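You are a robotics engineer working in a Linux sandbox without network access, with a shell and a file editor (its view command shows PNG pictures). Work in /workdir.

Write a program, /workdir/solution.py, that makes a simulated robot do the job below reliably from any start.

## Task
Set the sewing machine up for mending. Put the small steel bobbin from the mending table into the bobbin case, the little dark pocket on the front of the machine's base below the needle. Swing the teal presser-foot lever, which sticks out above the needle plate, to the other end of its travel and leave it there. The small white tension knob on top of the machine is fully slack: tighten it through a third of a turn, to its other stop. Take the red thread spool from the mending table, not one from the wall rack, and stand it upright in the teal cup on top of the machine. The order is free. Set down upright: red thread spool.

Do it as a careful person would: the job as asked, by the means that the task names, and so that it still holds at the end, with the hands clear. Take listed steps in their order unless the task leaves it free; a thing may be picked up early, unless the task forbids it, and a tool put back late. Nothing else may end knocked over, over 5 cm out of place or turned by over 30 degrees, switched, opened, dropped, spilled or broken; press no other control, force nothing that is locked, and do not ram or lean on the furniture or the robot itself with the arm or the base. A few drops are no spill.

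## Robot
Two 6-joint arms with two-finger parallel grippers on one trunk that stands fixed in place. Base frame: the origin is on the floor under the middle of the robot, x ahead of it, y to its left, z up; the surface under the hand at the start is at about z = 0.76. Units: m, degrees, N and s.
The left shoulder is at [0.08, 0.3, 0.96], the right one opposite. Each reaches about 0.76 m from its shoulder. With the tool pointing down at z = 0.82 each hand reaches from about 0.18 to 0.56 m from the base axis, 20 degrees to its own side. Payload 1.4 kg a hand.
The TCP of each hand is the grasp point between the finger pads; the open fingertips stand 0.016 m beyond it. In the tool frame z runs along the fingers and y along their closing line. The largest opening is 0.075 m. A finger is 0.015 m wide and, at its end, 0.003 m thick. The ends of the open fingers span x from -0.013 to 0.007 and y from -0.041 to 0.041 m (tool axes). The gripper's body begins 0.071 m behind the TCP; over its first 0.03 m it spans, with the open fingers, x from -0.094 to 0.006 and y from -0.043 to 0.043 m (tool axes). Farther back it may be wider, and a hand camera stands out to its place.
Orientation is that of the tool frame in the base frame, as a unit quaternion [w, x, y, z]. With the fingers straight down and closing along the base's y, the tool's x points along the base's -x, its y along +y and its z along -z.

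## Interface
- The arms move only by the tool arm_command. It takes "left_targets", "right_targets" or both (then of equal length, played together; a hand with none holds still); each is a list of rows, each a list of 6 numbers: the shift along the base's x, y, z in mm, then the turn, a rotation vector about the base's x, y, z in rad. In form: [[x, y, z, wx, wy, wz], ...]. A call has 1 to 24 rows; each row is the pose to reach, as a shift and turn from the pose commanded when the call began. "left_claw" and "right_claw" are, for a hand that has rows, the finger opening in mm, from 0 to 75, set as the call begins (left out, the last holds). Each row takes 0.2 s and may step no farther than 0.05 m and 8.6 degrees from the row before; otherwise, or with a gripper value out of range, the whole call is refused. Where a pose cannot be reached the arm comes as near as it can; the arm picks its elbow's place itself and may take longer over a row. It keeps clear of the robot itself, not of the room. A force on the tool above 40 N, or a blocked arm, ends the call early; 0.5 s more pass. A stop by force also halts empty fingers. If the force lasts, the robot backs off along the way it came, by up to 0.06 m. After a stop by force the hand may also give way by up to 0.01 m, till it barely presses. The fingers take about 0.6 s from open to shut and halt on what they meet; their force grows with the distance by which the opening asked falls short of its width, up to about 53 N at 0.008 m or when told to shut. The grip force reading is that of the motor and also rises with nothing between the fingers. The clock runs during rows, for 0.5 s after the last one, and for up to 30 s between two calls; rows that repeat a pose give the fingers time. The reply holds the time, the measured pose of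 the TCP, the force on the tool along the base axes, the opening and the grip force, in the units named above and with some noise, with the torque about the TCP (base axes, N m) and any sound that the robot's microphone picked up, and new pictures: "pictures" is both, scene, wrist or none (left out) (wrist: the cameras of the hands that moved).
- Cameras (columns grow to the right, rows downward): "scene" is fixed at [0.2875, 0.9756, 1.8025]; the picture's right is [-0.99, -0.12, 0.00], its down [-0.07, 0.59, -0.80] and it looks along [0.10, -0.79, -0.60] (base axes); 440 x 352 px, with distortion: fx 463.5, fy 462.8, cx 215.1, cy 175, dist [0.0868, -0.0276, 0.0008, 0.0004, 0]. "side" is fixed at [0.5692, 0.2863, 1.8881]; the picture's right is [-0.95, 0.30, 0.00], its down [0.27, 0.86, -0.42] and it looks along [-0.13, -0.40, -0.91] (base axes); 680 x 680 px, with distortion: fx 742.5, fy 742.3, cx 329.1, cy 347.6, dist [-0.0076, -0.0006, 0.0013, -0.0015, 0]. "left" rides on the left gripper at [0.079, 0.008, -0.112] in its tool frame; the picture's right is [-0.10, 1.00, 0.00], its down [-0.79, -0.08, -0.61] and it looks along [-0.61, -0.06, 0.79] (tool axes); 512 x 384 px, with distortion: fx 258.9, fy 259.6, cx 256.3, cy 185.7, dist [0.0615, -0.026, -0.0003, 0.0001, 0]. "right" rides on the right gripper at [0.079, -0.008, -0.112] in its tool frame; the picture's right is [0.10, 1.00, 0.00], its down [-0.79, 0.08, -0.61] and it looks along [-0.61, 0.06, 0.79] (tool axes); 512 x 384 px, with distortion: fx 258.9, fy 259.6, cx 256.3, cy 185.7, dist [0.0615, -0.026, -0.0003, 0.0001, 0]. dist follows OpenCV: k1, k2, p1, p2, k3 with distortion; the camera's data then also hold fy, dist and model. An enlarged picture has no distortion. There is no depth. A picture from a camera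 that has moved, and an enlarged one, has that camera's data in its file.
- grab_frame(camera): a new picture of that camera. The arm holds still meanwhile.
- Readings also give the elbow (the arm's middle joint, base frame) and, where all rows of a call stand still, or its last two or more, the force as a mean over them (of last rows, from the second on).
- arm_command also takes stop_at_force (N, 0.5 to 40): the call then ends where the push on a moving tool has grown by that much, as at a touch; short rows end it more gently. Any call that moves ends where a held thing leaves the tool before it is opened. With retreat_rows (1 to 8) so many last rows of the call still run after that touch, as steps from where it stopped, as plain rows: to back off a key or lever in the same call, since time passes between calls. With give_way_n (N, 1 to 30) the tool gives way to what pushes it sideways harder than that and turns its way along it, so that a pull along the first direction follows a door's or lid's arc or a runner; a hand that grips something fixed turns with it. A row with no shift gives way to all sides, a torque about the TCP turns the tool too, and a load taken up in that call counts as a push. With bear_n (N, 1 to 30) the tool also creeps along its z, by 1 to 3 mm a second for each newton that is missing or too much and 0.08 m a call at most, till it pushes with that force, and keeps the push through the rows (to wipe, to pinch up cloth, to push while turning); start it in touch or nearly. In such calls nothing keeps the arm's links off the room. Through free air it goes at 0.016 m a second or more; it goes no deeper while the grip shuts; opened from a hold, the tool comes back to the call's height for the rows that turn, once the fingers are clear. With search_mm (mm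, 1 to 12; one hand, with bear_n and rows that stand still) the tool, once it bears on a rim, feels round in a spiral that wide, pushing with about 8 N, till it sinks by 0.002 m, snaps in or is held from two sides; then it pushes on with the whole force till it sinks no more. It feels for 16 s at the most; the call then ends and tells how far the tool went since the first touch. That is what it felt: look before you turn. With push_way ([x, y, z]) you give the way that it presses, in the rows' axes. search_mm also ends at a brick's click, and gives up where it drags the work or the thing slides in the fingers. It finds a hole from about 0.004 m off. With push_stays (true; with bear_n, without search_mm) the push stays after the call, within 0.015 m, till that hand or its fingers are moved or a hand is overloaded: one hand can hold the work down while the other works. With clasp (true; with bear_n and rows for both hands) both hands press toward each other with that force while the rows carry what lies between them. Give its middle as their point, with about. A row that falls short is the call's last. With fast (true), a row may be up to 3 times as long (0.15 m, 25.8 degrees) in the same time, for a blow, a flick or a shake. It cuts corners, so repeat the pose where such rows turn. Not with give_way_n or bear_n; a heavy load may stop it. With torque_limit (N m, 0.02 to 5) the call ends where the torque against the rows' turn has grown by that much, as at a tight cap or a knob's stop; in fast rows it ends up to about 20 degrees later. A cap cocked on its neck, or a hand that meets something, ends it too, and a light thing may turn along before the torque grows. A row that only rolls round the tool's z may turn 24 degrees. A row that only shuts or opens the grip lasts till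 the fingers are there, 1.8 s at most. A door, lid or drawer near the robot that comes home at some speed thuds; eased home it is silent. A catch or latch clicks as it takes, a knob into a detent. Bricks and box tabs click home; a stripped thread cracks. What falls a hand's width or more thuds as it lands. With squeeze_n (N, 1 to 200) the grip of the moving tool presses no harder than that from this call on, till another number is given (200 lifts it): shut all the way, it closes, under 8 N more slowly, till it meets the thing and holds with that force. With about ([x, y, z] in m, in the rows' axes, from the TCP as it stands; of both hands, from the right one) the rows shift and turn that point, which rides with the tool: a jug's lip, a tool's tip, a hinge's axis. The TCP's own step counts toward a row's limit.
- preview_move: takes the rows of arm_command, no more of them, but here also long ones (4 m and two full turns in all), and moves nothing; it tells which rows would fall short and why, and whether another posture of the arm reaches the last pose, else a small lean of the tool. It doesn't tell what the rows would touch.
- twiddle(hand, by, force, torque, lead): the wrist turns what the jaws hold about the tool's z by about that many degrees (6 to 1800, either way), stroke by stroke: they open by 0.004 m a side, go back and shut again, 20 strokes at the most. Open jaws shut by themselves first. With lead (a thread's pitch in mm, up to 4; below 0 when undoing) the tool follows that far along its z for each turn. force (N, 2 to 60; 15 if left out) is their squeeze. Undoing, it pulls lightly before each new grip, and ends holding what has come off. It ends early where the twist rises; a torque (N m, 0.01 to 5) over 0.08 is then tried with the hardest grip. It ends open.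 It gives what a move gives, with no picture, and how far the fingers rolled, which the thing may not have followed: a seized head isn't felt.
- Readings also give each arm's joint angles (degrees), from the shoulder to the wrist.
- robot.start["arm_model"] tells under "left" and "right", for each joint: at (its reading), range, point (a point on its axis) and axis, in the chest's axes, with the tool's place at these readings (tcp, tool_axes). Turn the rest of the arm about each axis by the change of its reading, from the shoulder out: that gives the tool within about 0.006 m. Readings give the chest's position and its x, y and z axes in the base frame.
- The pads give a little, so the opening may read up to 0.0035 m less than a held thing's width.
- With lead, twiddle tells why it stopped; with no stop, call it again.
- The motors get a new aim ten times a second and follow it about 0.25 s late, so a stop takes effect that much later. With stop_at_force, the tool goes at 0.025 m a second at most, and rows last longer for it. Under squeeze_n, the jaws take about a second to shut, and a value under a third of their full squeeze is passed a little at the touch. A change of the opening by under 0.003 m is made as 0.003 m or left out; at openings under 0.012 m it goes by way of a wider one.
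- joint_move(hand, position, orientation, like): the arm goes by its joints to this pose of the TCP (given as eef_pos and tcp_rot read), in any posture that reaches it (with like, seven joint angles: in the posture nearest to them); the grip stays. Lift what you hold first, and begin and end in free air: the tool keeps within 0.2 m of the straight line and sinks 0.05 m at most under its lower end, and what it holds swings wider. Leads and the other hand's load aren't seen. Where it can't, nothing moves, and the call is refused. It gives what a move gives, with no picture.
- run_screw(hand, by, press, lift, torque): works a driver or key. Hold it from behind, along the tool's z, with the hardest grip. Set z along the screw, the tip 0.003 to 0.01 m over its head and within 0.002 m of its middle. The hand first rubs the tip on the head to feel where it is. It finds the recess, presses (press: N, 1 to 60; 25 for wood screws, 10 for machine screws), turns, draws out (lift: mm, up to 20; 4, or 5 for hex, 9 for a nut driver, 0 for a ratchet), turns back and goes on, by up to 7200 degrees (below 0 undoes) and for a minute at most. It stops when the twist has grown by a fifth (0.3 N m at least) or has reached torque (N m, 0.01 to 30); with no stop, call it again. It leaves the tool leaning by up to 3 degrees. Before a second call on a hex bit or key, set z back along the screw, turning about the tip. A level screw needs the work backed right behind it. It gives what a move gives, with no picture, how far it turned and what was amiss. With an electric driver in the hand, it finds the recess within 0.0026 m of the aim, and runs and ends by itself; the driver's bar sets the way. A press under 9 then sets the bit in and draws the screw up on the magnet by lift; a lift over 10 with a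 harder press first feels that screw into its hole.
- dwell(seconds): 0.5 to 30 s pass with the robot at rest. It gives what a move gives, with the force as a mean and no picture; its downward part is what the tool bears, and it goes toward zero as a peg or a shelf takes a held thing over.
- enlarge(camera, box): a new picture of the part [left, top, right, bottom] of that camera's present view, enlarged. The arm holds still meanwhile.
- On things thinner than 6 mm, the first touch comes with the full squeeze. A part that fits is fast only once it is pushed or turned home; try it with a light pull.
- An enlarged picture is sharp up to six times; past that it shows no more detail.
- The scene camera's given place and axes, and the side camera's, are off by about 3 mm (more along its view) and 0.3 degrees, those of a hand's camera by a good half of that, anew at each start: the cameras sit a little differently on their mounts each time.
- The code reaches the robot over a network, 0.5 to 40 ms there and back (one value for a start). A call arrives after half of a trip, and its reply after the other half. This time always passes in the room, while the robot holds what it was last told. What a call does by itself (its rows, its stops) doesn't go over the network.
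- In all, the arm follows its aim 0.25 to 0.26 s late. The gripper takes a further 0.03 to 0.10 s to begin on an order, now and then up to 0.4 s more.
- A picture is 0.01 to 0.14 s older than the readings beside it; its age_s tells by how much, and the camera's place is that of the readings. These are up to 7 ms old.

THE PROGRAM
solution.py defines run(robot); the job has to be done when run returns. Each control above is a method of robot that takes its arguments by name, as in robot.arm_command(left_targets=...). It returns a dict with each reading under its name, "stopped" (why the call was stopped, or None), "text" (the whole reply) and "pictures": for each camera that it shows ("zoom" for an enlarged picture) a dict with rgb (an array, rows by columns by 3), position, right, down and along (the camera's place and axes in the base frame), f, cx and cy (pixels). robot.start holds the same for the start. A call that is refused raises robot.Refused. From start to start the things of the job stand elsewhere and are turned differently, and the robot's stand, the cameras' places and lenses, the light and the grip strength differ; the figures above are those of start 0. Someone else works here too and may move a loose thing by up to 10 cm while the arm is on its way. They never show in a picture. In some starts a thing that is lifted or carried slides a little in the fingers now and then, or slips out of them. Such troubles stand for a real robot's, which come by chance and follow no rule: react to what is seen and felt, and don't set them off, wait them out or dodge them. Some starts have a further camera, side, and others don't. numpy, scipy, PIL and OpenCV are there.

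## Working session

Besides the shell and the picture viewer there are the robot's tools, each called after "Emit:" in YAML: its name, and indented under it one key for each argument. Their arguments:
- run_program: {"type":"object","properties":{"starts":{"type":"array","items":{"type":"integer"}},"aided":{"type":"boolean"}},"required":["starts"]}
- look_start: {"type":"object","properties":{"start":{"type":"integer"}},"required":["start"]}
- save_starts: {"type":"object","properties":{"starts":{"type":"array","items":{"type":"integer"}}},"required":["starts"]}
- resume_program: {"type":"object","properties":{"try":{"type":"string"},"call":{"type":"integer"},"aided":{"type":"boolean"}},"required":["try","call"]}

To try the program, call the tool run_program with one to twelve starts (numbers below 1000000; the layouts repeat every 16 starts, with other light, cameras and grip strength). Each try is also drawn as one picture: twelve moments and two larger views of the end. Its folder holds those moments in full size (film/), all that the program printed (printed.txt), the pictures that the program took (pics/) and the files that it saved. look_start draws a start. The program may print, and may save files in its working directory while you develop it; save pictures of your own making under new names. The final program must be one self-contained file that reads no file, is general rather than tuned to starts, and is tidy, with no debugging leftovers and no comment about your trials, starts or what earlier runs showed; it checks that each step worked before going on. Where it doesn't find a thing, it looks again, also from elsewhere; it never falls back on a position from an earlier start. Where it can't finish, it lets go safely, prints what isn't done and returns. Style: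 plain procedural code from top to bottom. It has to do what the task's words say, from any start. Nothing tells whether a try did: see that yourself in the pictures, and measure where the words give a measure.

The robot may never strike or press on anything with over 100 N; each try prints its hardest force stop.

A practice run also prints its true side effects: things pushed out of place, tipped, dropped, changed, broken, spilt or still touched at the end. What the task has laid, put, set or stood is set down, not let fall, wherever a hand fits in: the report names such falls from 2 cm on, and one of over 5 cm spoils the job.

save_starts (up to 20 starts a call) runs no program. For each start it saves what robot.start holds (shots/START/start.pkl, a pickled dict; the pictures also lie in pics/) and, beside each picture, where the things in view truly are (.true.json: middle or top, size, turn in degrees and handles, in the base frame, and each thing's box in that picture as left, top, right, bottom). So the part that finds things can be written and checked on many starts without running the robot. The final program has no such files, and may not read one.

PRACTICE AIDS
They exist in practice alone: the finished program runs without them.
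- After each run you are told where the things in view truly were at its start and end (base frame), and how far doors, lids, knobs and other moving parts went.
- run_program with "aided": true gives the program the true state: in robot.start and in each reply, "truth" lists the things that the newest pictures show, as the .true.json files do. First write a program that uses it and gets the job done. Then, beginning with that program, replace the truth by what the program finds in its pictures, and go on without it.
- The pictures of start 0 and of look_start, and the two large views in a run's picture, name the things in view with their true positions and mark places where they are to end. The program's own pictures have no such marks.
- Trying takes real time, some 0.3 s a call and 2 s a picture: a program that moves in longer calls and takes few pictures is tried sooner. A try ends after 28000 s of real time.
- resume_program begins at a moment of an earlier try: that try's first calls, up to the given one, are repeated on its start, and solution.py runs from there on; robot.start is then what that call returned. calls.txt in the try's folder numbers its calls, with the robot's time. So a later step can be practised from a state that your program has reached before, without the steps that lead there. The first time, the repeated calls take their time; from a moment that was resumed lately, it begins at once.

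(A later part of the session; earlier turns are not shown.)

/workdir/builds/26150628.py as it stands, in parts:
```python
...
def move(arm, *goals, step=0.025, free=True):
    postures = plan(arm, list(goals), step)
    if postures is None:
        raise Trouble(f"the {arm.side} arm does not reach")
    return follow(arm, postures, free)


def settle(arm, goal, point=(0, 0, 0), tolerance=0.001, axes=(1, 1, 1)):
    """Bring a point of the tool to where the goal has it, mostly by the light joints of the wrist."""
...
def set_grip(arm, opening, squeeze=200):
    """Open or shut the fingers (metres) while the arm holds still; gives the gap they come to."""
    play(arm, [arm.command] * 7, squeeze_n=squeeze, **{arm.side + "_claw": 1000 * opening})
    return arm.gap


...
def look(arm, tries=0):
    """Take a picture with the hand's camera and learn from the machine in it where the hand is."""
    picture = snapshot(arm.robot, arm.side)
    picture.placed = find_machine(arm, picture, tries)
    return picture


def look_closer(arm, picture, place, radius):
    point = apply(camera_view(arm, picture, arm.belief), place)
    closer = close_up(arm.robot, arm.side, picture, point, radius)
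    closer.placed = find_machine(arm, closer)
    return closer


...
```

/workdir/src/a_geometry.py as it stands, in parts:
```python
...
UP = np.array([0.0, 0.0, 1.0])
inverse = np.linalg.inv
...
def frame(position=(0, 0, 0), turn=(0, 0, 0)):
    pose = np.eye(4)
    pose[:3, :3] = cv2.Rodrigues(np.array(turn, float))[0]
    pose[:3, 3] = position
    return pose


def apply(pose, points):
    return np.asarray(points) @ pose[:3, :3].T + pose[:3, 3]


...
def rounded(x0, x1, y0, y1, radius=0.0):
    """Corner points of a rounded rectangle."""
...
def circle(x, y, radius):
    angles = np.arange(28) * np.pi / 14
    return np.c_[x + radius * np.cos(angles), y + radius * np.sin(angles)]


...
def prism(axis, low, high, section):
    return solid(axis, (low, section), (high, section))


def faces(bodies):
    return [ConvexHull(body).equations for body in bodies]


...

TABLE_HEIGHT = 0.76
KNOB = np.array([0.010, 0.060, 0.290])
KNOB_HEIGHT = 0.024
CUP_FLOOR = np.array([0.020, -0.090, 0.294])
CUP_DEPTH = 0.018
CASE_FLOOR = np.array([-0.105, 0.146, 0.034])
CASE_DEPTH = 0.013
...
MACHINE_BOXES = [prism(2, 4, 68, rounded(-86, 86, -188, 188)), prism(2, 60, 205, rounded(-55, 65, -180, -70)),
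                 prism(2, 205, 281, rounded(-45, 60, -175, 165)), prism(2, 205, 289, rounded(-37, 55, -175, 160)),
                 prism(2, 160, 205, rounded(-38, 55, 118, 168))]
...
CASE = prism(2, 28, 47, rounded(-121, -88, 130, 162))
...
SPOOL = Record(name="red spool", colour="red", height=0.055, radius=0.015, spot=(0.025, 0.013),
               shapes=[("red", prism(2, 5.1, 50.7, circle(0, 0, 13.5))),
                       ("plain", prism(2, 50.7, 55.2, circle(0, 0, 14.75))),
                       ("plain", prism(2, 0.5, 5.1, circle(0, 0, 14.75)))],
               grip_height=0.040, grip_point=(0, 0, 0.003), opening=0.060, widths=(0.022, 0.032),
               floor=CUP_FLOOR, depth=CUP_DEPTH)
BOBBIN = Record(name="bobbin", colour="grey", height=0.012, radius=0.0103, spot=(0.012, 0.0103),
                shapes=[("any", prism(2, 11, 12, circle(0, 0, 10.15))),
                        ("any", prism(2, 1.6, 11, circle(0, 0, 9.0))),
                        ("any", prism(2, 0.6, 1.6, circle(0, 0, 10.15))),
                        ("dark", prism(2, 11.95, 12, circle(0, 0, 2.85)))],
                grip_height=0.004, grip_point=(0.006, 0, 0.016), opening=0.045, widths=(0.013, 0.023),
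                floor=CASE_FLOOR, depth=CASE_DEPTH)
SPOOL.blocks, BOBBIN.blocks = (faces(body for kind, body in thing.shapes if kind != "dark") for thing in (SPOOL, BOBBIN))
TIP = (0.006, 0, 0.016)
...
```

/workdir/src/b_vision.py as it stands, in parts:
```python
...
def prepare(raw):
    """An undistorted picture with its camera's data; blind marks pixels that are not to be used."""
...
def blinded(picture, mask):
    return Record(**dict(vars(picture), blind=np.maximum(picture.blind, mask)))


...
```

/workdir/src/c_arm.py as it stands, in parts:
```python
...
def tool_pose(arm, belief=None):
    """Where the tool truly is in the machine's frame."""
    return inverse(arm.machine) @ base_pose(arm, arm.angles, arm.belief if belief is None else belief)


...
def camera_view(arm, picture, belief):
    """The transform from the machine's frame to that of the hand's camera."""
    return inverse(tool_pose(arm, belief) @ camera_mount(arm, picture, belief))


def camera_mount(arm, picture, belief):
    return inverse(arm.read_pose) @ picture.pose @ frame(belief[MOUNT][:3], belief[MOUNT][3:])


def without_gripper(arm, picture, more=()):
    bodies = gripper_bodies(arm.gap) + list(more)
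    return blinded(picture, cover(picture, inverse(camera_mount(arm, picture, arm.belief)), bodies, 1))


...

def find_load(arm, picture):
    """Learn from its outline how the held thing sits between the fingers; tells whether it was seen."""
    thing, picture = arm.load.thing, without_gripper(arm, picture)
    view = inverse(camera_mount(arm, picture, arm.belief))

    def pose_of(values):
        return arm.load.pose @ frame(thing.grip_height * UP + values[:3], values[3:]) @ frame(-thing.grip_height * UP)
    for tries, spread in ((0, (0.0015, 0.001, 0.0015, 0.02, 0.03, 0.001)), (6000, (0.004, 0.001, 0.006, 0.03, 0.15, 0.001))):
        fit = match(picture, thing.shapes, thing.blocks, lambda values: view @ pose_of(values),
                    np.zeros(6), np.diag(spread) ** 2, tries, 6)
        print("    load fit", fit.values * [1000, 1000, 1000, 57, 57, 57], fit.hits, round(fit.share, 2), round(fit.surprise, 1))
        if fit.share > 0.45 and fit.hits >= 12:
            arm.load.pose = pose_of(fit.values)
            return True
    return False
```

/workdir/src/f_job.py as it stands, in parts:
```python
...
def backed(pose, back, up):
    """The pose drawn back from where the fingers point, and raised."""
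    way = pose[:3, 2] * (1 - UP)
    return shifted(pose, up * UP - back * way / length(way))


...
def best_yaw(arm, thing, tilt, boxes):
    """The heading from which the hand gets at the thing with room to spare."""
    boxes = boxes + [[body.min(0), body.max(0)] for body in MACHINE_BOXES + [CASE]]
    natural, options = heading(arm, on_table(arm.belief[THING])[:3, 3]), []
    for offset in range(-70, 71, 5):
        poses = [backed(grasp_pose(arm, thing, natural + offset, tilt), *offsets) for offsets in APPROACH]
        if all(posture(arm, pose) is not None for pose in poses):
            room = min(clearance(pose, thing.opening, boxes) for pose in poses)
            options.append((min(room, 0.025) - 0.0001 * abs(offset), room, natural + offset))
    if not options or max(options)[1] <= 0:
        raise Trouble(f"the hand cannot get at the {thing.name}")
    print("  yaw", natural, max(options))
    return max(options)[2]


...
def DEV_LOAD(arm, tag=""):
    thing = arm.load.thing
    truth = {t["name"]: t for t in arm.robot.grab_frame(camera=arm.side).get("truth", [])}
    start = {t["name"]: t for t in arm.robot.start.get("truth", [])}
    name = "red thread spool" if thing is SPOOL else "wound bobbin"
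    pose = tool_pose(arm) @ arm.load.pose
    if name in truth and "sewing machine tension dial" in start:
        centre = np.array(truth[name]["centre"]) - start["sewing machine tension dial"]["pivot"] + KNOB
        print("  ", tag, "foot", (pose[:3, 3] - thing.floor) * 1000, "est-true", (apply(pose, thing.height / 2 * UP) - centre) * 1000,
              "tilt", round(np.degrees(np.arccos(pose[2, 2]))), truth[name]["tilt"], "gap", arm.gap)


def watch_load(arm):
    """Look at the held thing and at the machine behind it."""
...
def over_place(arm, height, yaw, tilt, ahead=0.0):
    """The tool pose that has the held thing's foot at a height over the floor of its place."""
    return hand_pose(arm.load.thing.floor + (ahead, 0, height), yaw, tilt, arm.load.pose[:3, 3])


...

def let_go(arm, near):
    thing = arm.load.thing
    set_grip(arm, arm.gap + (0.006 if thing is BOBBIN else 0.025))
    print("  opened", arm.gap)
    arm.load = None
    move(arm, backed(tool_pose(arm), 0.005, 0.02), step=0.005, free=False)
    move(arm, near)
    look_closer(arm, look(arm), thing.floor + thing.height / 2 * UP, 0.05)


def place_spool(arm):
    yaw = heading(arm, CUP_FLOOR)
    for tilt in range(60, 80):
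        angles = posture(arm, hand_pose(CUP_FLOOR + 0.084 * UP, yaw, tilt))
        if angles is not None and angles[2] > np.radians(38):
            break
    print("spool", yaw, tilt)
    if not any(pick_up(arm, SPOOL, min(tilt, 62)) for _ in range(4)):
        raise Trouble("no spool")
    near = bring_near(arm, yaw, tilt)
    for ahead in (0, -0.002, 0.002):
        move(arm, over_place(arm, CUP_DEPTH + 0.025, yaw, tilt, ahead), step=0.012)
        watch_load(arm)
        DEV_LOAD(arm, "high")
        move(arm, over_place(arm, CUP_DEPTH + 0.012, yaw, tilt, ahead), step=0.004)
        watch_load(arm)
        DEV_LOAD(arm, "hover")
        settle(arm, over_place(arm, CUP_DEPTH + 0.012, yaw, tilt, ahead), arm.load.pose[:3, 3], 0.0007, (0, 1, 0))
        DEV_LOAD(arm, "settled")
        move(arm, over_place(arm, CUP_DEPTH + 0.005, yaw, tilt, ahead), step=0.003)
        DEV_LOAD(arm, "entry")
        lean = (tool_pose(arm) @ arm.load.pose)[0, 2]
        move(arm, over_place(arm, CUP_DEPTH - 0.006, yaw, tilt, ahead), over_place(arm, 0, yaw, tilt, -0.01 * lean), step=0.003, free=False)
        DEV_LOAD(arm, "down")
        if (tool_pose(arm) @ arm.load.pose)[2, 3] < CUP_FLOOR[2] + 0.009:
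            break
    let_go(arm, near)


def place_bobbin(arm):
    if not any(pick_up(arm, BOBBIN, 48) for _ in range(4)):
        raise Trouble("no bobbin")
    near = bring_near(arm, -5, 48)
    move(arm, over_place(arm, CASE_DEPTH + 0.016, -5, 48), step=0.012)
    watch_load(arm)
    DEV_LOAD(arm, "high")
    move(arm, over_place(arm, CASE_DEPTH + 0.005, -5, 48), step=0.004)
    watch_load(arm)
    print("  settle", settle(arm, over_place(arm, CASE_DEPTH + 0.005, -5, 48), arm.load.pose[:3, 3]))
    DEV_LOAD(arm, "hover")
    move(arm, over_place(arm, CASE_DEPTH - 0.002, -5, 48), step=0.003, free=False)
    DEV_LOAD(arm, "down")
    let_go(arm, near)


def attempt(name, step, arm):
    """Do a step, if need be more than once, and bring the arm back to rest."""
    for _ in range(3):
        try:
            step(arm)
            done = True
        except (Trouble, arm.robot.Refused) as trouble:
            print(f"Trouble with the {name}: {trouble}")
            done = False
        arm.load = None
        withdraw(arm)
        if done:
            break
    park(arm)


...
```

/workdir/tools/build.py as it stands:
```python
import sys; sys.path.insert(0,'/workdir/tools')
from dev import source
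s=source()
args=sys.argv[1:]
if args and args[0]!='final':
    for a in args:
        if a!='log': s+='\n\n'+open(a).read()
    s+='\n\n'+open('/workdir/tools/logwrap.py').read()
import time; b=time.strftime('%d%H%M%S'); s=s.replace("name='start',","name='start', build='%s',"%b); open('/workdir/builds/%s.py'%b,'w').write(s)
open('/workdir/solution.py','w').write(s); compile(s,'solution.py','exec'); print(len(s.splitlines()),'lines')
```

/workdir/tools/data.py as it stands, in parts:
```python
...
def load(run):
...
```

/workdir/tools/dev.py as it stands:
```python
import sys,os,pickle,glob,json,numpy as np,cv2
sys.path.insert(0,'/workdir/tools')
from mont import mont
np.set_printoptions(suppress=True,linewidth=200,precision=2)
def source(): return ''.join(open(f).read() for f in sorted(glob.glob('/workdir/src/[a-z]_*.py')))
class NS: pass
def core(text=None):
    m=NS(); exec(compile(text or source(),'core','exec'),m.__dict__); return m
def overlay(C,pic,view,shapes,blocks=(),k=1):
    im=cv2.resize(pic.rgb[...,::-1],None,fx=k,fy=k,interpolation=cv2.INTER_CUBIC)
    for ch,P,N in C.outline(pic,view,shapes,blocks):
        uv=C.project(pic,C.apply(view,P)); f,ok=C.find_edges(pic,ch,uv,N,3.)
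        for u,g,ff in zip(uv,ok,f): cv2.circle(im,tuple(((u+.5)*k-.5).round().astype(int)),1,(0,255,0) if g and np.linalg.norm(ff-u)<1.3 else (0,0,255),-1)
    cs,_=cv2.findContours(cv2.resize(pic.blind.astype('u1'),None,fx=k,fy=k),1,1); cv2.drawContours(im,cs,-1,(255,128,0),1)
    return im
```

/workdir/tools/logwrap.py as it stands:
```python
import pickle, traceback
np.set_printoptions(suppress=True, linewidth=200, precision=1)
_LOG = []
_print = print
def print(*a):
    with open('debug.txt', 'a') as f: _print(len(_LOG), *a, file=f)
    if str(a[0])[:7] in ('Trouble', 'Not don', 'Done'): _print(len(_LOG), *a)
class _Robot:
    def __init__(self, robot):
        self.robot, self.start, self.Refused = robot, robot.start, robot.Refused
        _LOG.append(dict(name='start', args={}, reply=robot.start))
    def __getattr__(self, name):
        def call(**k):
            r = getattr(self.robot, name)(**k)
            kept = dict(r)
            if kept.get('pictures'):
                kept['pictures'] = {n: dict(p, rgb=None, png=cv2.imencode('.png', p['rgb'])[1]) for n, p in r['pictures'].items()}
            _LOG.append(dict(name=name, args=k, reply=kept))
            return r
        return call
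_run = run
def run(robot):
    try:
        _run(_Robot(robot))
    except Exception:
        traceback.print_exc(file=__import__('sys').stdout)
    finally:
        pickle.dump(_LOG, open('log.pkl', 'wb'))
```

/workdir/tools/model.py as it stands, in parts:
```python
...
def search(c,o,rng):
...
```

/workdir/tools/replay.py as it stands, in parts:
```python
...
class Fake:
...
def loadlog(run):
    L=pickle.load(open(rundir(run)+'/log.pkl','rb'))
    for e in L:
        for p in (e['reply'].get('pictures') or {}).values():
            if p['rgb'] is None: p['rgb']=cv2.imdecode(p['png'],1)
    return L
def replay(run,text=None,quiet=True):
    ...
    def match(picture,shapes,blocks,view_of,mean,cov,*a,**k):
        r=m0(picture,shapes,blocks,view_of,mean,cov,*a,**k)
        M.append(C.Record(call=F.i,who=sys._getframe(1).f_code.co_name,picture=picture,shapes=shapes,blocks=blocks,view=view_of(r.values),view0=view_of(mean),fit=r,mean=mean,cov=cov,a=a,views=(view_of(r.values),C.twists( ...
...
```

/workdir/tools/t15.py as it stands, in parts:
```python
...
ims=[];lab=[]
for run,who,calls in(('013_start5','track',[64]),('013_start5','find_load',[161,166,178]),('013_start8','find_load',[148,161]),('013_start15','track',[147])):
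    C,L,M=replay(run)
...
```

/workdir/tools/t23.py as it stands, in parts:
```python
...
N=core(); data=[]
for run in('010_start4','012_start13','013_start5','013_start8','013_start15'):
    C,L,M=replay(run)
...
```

View /workdir/tmp/m.png

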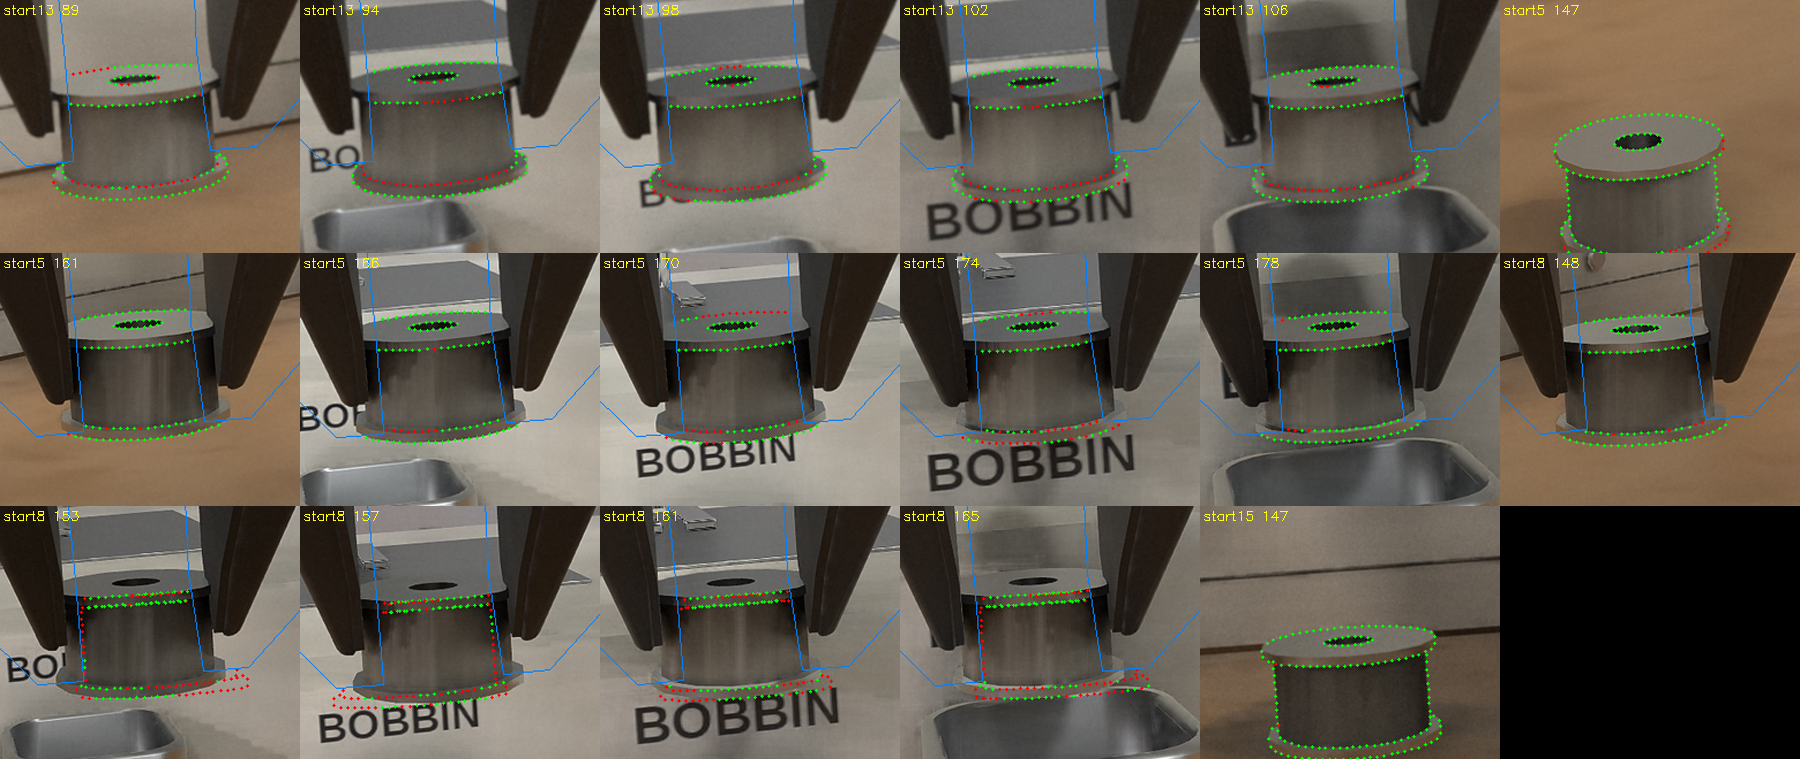

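```bash
cd /workdir && python3 - <<'EOF'
p='src/a_geometry.py'; s=open(p).read()
s=s.replace('prism(2, 11, 12, circle(0, 0, 10.15))','prism(2, 11, 12, circle(0, 0, 10.05))').replace('prism(2, 1.6, 11, circle(0, 0, 9.0))','prism(2, 1.7, 11, circle(0, 0, 8.9))').replace('prism(2, 0.6, 1.6, circle(0, 0, 10.15))','prism(2, 0.65, 1.7, circle(0, 0, 10.05))').replace('circle(0, 0, 2.85)','circle(0, 0, 2.7)')
open(p,'w').write(s)
EOF
cd tools; cat > t25.py <<'EOF'
from replay import *
N=core()
for run in('012_start13','013_start5','013_start8'):
    C,L,M=replay(run)
    for name in('SPOOL','BOBBIN'):
        ms=[m for m in M if m.who=='find_load' and m.shapes is getattr(C,name).shapes]; th=getattr(N,name); v=ms[0].view0; last=0
        for m in ms:
            if m.call==last: continue
            last=m.call; p=N.prepare(L[m.call]['reply']['pictures']['zoom']); out=[]
            p0=N.prepare(L[ms[0].call]['reply']['pictures']['zoom'])
            for pic in (N.blinded(p,m.picture.blind),p):
                f=N.match(pic,th.shapes,th.blocks,lambda x:v@N.frame(x[:3],x[3:]),np.zeros(6),np.diag([.003,.001,.004,.03,.1,.001])**2,6000,6)
                out.append('%s %d %.2f'%((f.values[:5]*[1000,1000,1000,57,57]).round(1),f.hits,f.share))
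            print(run,name,m.call,' | '.join(out))
EOF
python3 t25.py
```

```text
012_start13 SPOOL 33 [ 1.4  0.8  0.3 -0.1 -0.5] 73 0.97 | [ 1.1  0.8  0.5 -0.1 -1. ] 87 0.84
012_start13 SPOOL 38 [ 1.   0.7  0.3 -0.3 -0.3] 40 0.53 | [ 0.4  0.6  0.5 -0.3 -0.9] 57 0.54
012_start13 SPOOL 42 [-0.3  0.6 -1.3 -0.6  7.4] 55 0.57 | [ 1.7  0.8  0.3 -0.1 -0.7] 60 0.57
012_start13 SPOOL 46 [ 1.3  0.7  0.3 -0.2 -0.6] 47 0.61 | [ 1.1  0.7  0.3 -0.3 -0.5] 61 0.58
012_start13 SPOOL 50 [ 1.1  0.8  0.3 -0.1 -0.4] 46 0.61 | [ 0.7  0.6  0.5 -0.3 -1.1] 61 0.58
012_start13 BOBBIN 89 [-1.1  0.5  0.8  0.  -0.6] 92 0.81 | [-0.8  0.5  0.8  0.1 -0.7] 121 0.82
012_start13 BOBBIN 94 [-1.2  0.5  0.9  0.1 -0.4] 86 0.77 | [-0.7  0.5  0.8  0.1 -0.5] 114 0.77
012_start13 BOBBIN 98 [-1.2  0.5  0.9 -0.1 -0.3] 91 0.79 | [-0.9  0.5  0.8 -0.  -0.4] 122 0.81
012_start13 BOBBIN 102 [-1.1  0.5  0.9  0.  -0.6] 93 0.82 | [-0.6  0.5  0.8  0.1 -0.7] 126 0.85
012_start13 BOBBIN 106 [-1.5  0.5  0.9 -0.  -0.6] 99 0.87 | [-1.3  0.5  0.9 -0.  -0.6] 128 0.85
013_start5 SPOOL 91 [-0.2 -0.4  0.1 -0.1  0.9] 75 0.97 | [-0.5 -0.5  0.3 -0.2  0.3] 85 0.79
013_start5 SPOOL 96 [ 1.1 -0.6  0.2  0.  -0.9] 48 0.62 | [ 0.5 -0.7  0.4 -0.1 -1.4] 60 0.55
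013_start5 SPOOL 100 [ 0.2 -0.8  0.4 -0.1 -0.8] 47 0.60 | [-0.1 -0.8  0.5 -0.4 -1.4] 59 0.54
013_start5 SPOOL 104 [ 0.4 -0.7  0.1 -0.   0.3] 47 0.61 | [-0.3 -0.7  0.3  0.1 -0.2] 62 0.57
013_start5 SPOOL 108 [ 0.1 -0.7  0.2  0.  -0.3] 54 0.69 | [ 0.  -0.7  0.6  0.2 -2.6] 72 0.66
013_start5 BOBBIN 161 [ 1.6 -0.2  1.5 -0.3 -0.6] 87 1.00 | [ 2.  -0.2  1.4 -0.4 -0.7] 130 0.89
013_start5 BOBBIN 166 [ 1.5 -0.1  1.5 -0.3 -0.6] 82 0.92 | [ 1.7 -0.2  1.5 -0.4 -0.6] 122 0.84
013_start5 BOBBIN 170 [ 1.5 -0.2  1.5 -0.2 -0.6] 71 0.80 | [ 1.8 -0.2  1.5 -0.3 -0.7] 102 0.70
013_start5 BOBBIN 174 [-1.3 -0.3 -1.4  0.2 -1.5] 48 0.43 | [ 1.9 -0.1  1.5 -0.3 -0.7] 109 0.75
013_start5 BOBBIN 178 [  0.1   0.3 -10.6  -0.3  11.8] 69 0.50 | [ 2.  -0.2  1.4 -0.3 -0.7] 117 0.80
013_start8 SPOOL 79 [-0.2  0.1  0.2  0.2 -0.2] 77 0.88 | [-1.1  0.1  0.8  0.5 -1.6] 86 0.67
013_start8 SPOOL 84 [ 0.3  0.1  0.3  0.2 -0.4] 68 0.72 | [ 0.5  0.1  0.4 -0.1 -1. ] 76 0.53
013_start8 SPOOL 88 [ 0.4  0.1  0.4  0.3 -0.8] 54 0.63 | [ 0.4  0.3  0.4  1.2 -1.2] 62 0.48
013_start8 SPOOL 92 [ 0.3  0.2  0.3  0.4 -0.5] 57 0.65 | [ 0.5  0.3  0.4  1.3 -1.3] 66 0.49
013_start8 SPOOL 96 [ 0.3  0.1  0.3  0.3 -0.7] 62 0.70 | [ 0.8  0.2  1.   0.9 -5.4] 76 0.59
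013_start8 BOBBIN 148 [ 1.5  0.5  1.1  0.1 -0.1] 88 0.98 | [ 1.8  0.5  1.   0.3 -0.2] 127 0.87
013_start8 BOBBIN 153 [1.4 0.5 1.1 0.1 0. ] 88 0.95 | [ 1.6  0.7  1.   0.3 -0. ] 122 0.84
013_start8 BOBBIN 157 [ 1.4  0.5  1.1  0.  -0.1] 73 0.78 | [ 1.8  0.6  1.   0.3 -0.1] 107 0.73
013_start8 BOBBIN 161 [ 1.6  0.5  1.1  0.2 -0.1] 88 0.95 | [ 2.   0.6  1.   0.3 -0.2] 122 0.84
013_start8 BOBBIN 165 [ 1.7 -0.3 -0.8  0.6  9.8] 94 0.80 | [ 1.8  0.6  1.   0.4 -0.2] 126 0.86
```

```bash
cd /workdir && python3 - <<'EOF'
p='src/a_geometry.py'; s=open(p).read()
s=s.replace('''("plain", prism(2, 50.7, 55.2, circle(0, 0, 14.75))),
                       ("plain", prism(2, 0.5, 5.1, circle(0, 0, 14.75)))],''','''("any", prism(2, 50.7, 55.2, circle(0, 0, 14.75))),
                       ("any", prism(2, 0.5, 5.1, circle(0, 0, 14.75)))],''')
s=s.replace("floor=CUP_FLOOR, depth=CUP_DEPTH)","floor=CUP_FLOOR, depth=CUP_DEPTH, holder=prism(2, 290, 314, rounded(0, 40, -110, -70)))")
s=s.replace("floor=CASE_FLOOR, depth=CASE_DEPTH)","floor=CASE_FLOOR, depth=CASE_DEPTH, holder=prism(2, 28, 45.5, rounded(-121, -88, 130, 162)))")
s=s.replace("grip_height=0.004,","grip_height=0.005,")
s=s.replace("TABLE_HEIGHT = 0.76\n","TABLE_HEIGHT = 0.76\nROBOT_STAND = np.array([[-0.2, -0.46, 0.7], [0.165, 0.46, 0.9]])\n")
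open(p,'w').write(s)

p='src/c_arm.py'; s=open(p).read()
a=s.index('def find_load')
s=s[:a]+'''def find_load(arm, picture):
    """Learn from its outline how the held thing sits between the fingers; tells whether it was seen."""
    thing, view = arm.load.thing, inverse(camera_mount(arm, picture, arm.belief))
    picture = without_gripper(arm, picture) if thing is SPOOL else picture

    def pose_of(values):
        return arm.load.pose @ frame(thing.grip_height * UP + values[:3], values[3:]) @ frame(-thing.grip_height * UP)

    def fit_within(shift, turn, tries):
        return match(picture, thing.shapes, thing.blocks, lambda values: view @ pose_of(values), np.zeros(6),
                     np.diag([shift, 0.001, shift, 0.02, turn, 0.001]) ** 2, tries, 6)
    fit = fit_within(0.0015, 0.02, 2000)
    print("    load fit", fit.values * [1000, 1000, 1000, 57, 57, 57], fit.hits, round(fit.share, 2), round(fit.surprise, 1))
    if fit.share < 0.7:
        wide = fit_within(0.005, 0.15, 12000)
        print("    load fit wide", wide.values * [1000, 1000, 1000, 57, 57, 57], wide.hits, round(wide.share, 2), round(wide.surprise, 1))
        fit = wide if wide.share > fit.share + 0.1 else fit
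    seen = fit.share > 0.5 and fit.hits >= 15
    if seen:
        arm.load.pose = pose_of(fit.values)
    return seen
'''
open(p,'w').write(s)

p='src/f_job.py'; s=open(p).read()
s=s.replace("round(np.degrees(np.arccos(pose[2, 2])))","round(np.degrees(np.arccos(min(1, pose[2, 2]))))")
s=s.replace("for body in MACHINE_BOXES + [CASE]]","for body in MACHINE_BOXES + [CASE]] + [apply(inverse(arm.machine), ROBOT_STAND)]")
s=s.replace("for offset in range(-70, 71, 5):","for offset in range(-90, 91, 5):")
a=s.index('def let_go'); b=s.index('def place_spool')
s=s[:a]+'''def let_go(arm, near):
    thing = arm.load.thing
    set_grip(arm, arm.gap + (0.01 if thing is BOBBIN else 0.025))
    print("  opened", arm.gap)
    arm.load = None
    move(arm, backed(tool_pose(arm), 0.005, 0.02), step=0.005, free=False)
    move(arm, near)
    if not seated(arm, thing):
        print("Trouble: not seated", thing.name)


def seated(arm, thing):
    """Whether the hand's camera sees the thing stand upright in its place."""
    closer = look_closer(arm, look(arm), thing.floor + thing.height / 2 * UP, 0.02 + thing.height / 2)
    view = camera_view(arm, closer, arm.belief)
    fit = match(without_gripper(arm, closer), thing.shapes, thing.blocks + faces([thing.holder]),
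                lambda values: view @ frame(thing.floor + values[:3], values[3:]), np.zeros(6),
                np.diag([0.003, 0.003, 0.001, 0.015, 0.015, 0.001]) ** 2, 3000, 5)
    print("  seated", fit.values * [1000, 1000, 1000, 57, 57, 57], fit.hits, round(fit.share, 2), round(fit.surprise, 1))
    return fit.share > 0.55 and fit.hits >= 12 and fit.surprise < 4.5


'''+s[b:]
s=s.replace("CUP_DEPTH + 0.012","CUP_DEPTH + 0.015").replace("CUP_DEPTH + 0.025","CUP_DEPTH + 0.027")
s=s.replace('''        move(arm, over_place(arm, CUP_DEPTH + 0.005, yaw, tilt, ahead), step=0.003)
        DEV_LOAD(arm, "entry")
''','')
a=s.index('    move(arm, over_place(arm, CASE_DEPTH + 0.005'); b=s.index('def attempt')
s=s[:a]+'''    move(arm, over_place(arm, CASE_DEPTH + 0.005, -5, 48, 0.001), step=0.004)
    watch_load(arm)
    print("  settle", settle(arm, over_place(arm, CASE_DEPTH + 0.005, -5, 48, 0.001), arm.load.pose[:3, 3]))
    DEV_LOAD(arm, "hover")
    pose = tool_pose(arm)
    reach = apply(pose, TIP)[2] - (pose @ arm.load.pose)[2, 3]
    lowest = CASE_DEPTH + 0.001 - reach
    print("  reach", reach * 1000)
    move(arm, over_place(arm, lowest, -5, 48, 0.001), step=0.002, free=False)
    DEV_LOAD(arm, "down")
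    move(arm, over_place(arm, lowest, -5, 48, -0.0015), step=0.001, free=False)
    DEV_LOAD(arm, "back")
    let_go(arm, near)


'''+s[b:]
open(p,'w').write(s)
EOF
python3 tools/build.py log
cat > tools/summ.py <<'EOF'
import sys,glob,re
for d in sorted(glob.glob(f'/workdir/runs/{sys.argv[1]}*')):
    print('==',d[14:])
    for l in open(d+'/debug.txt'):
        if re.search(sys.argv[2],l): print(' '.join(l.split())[:140])
EOF
```

```text
1123 lines
```

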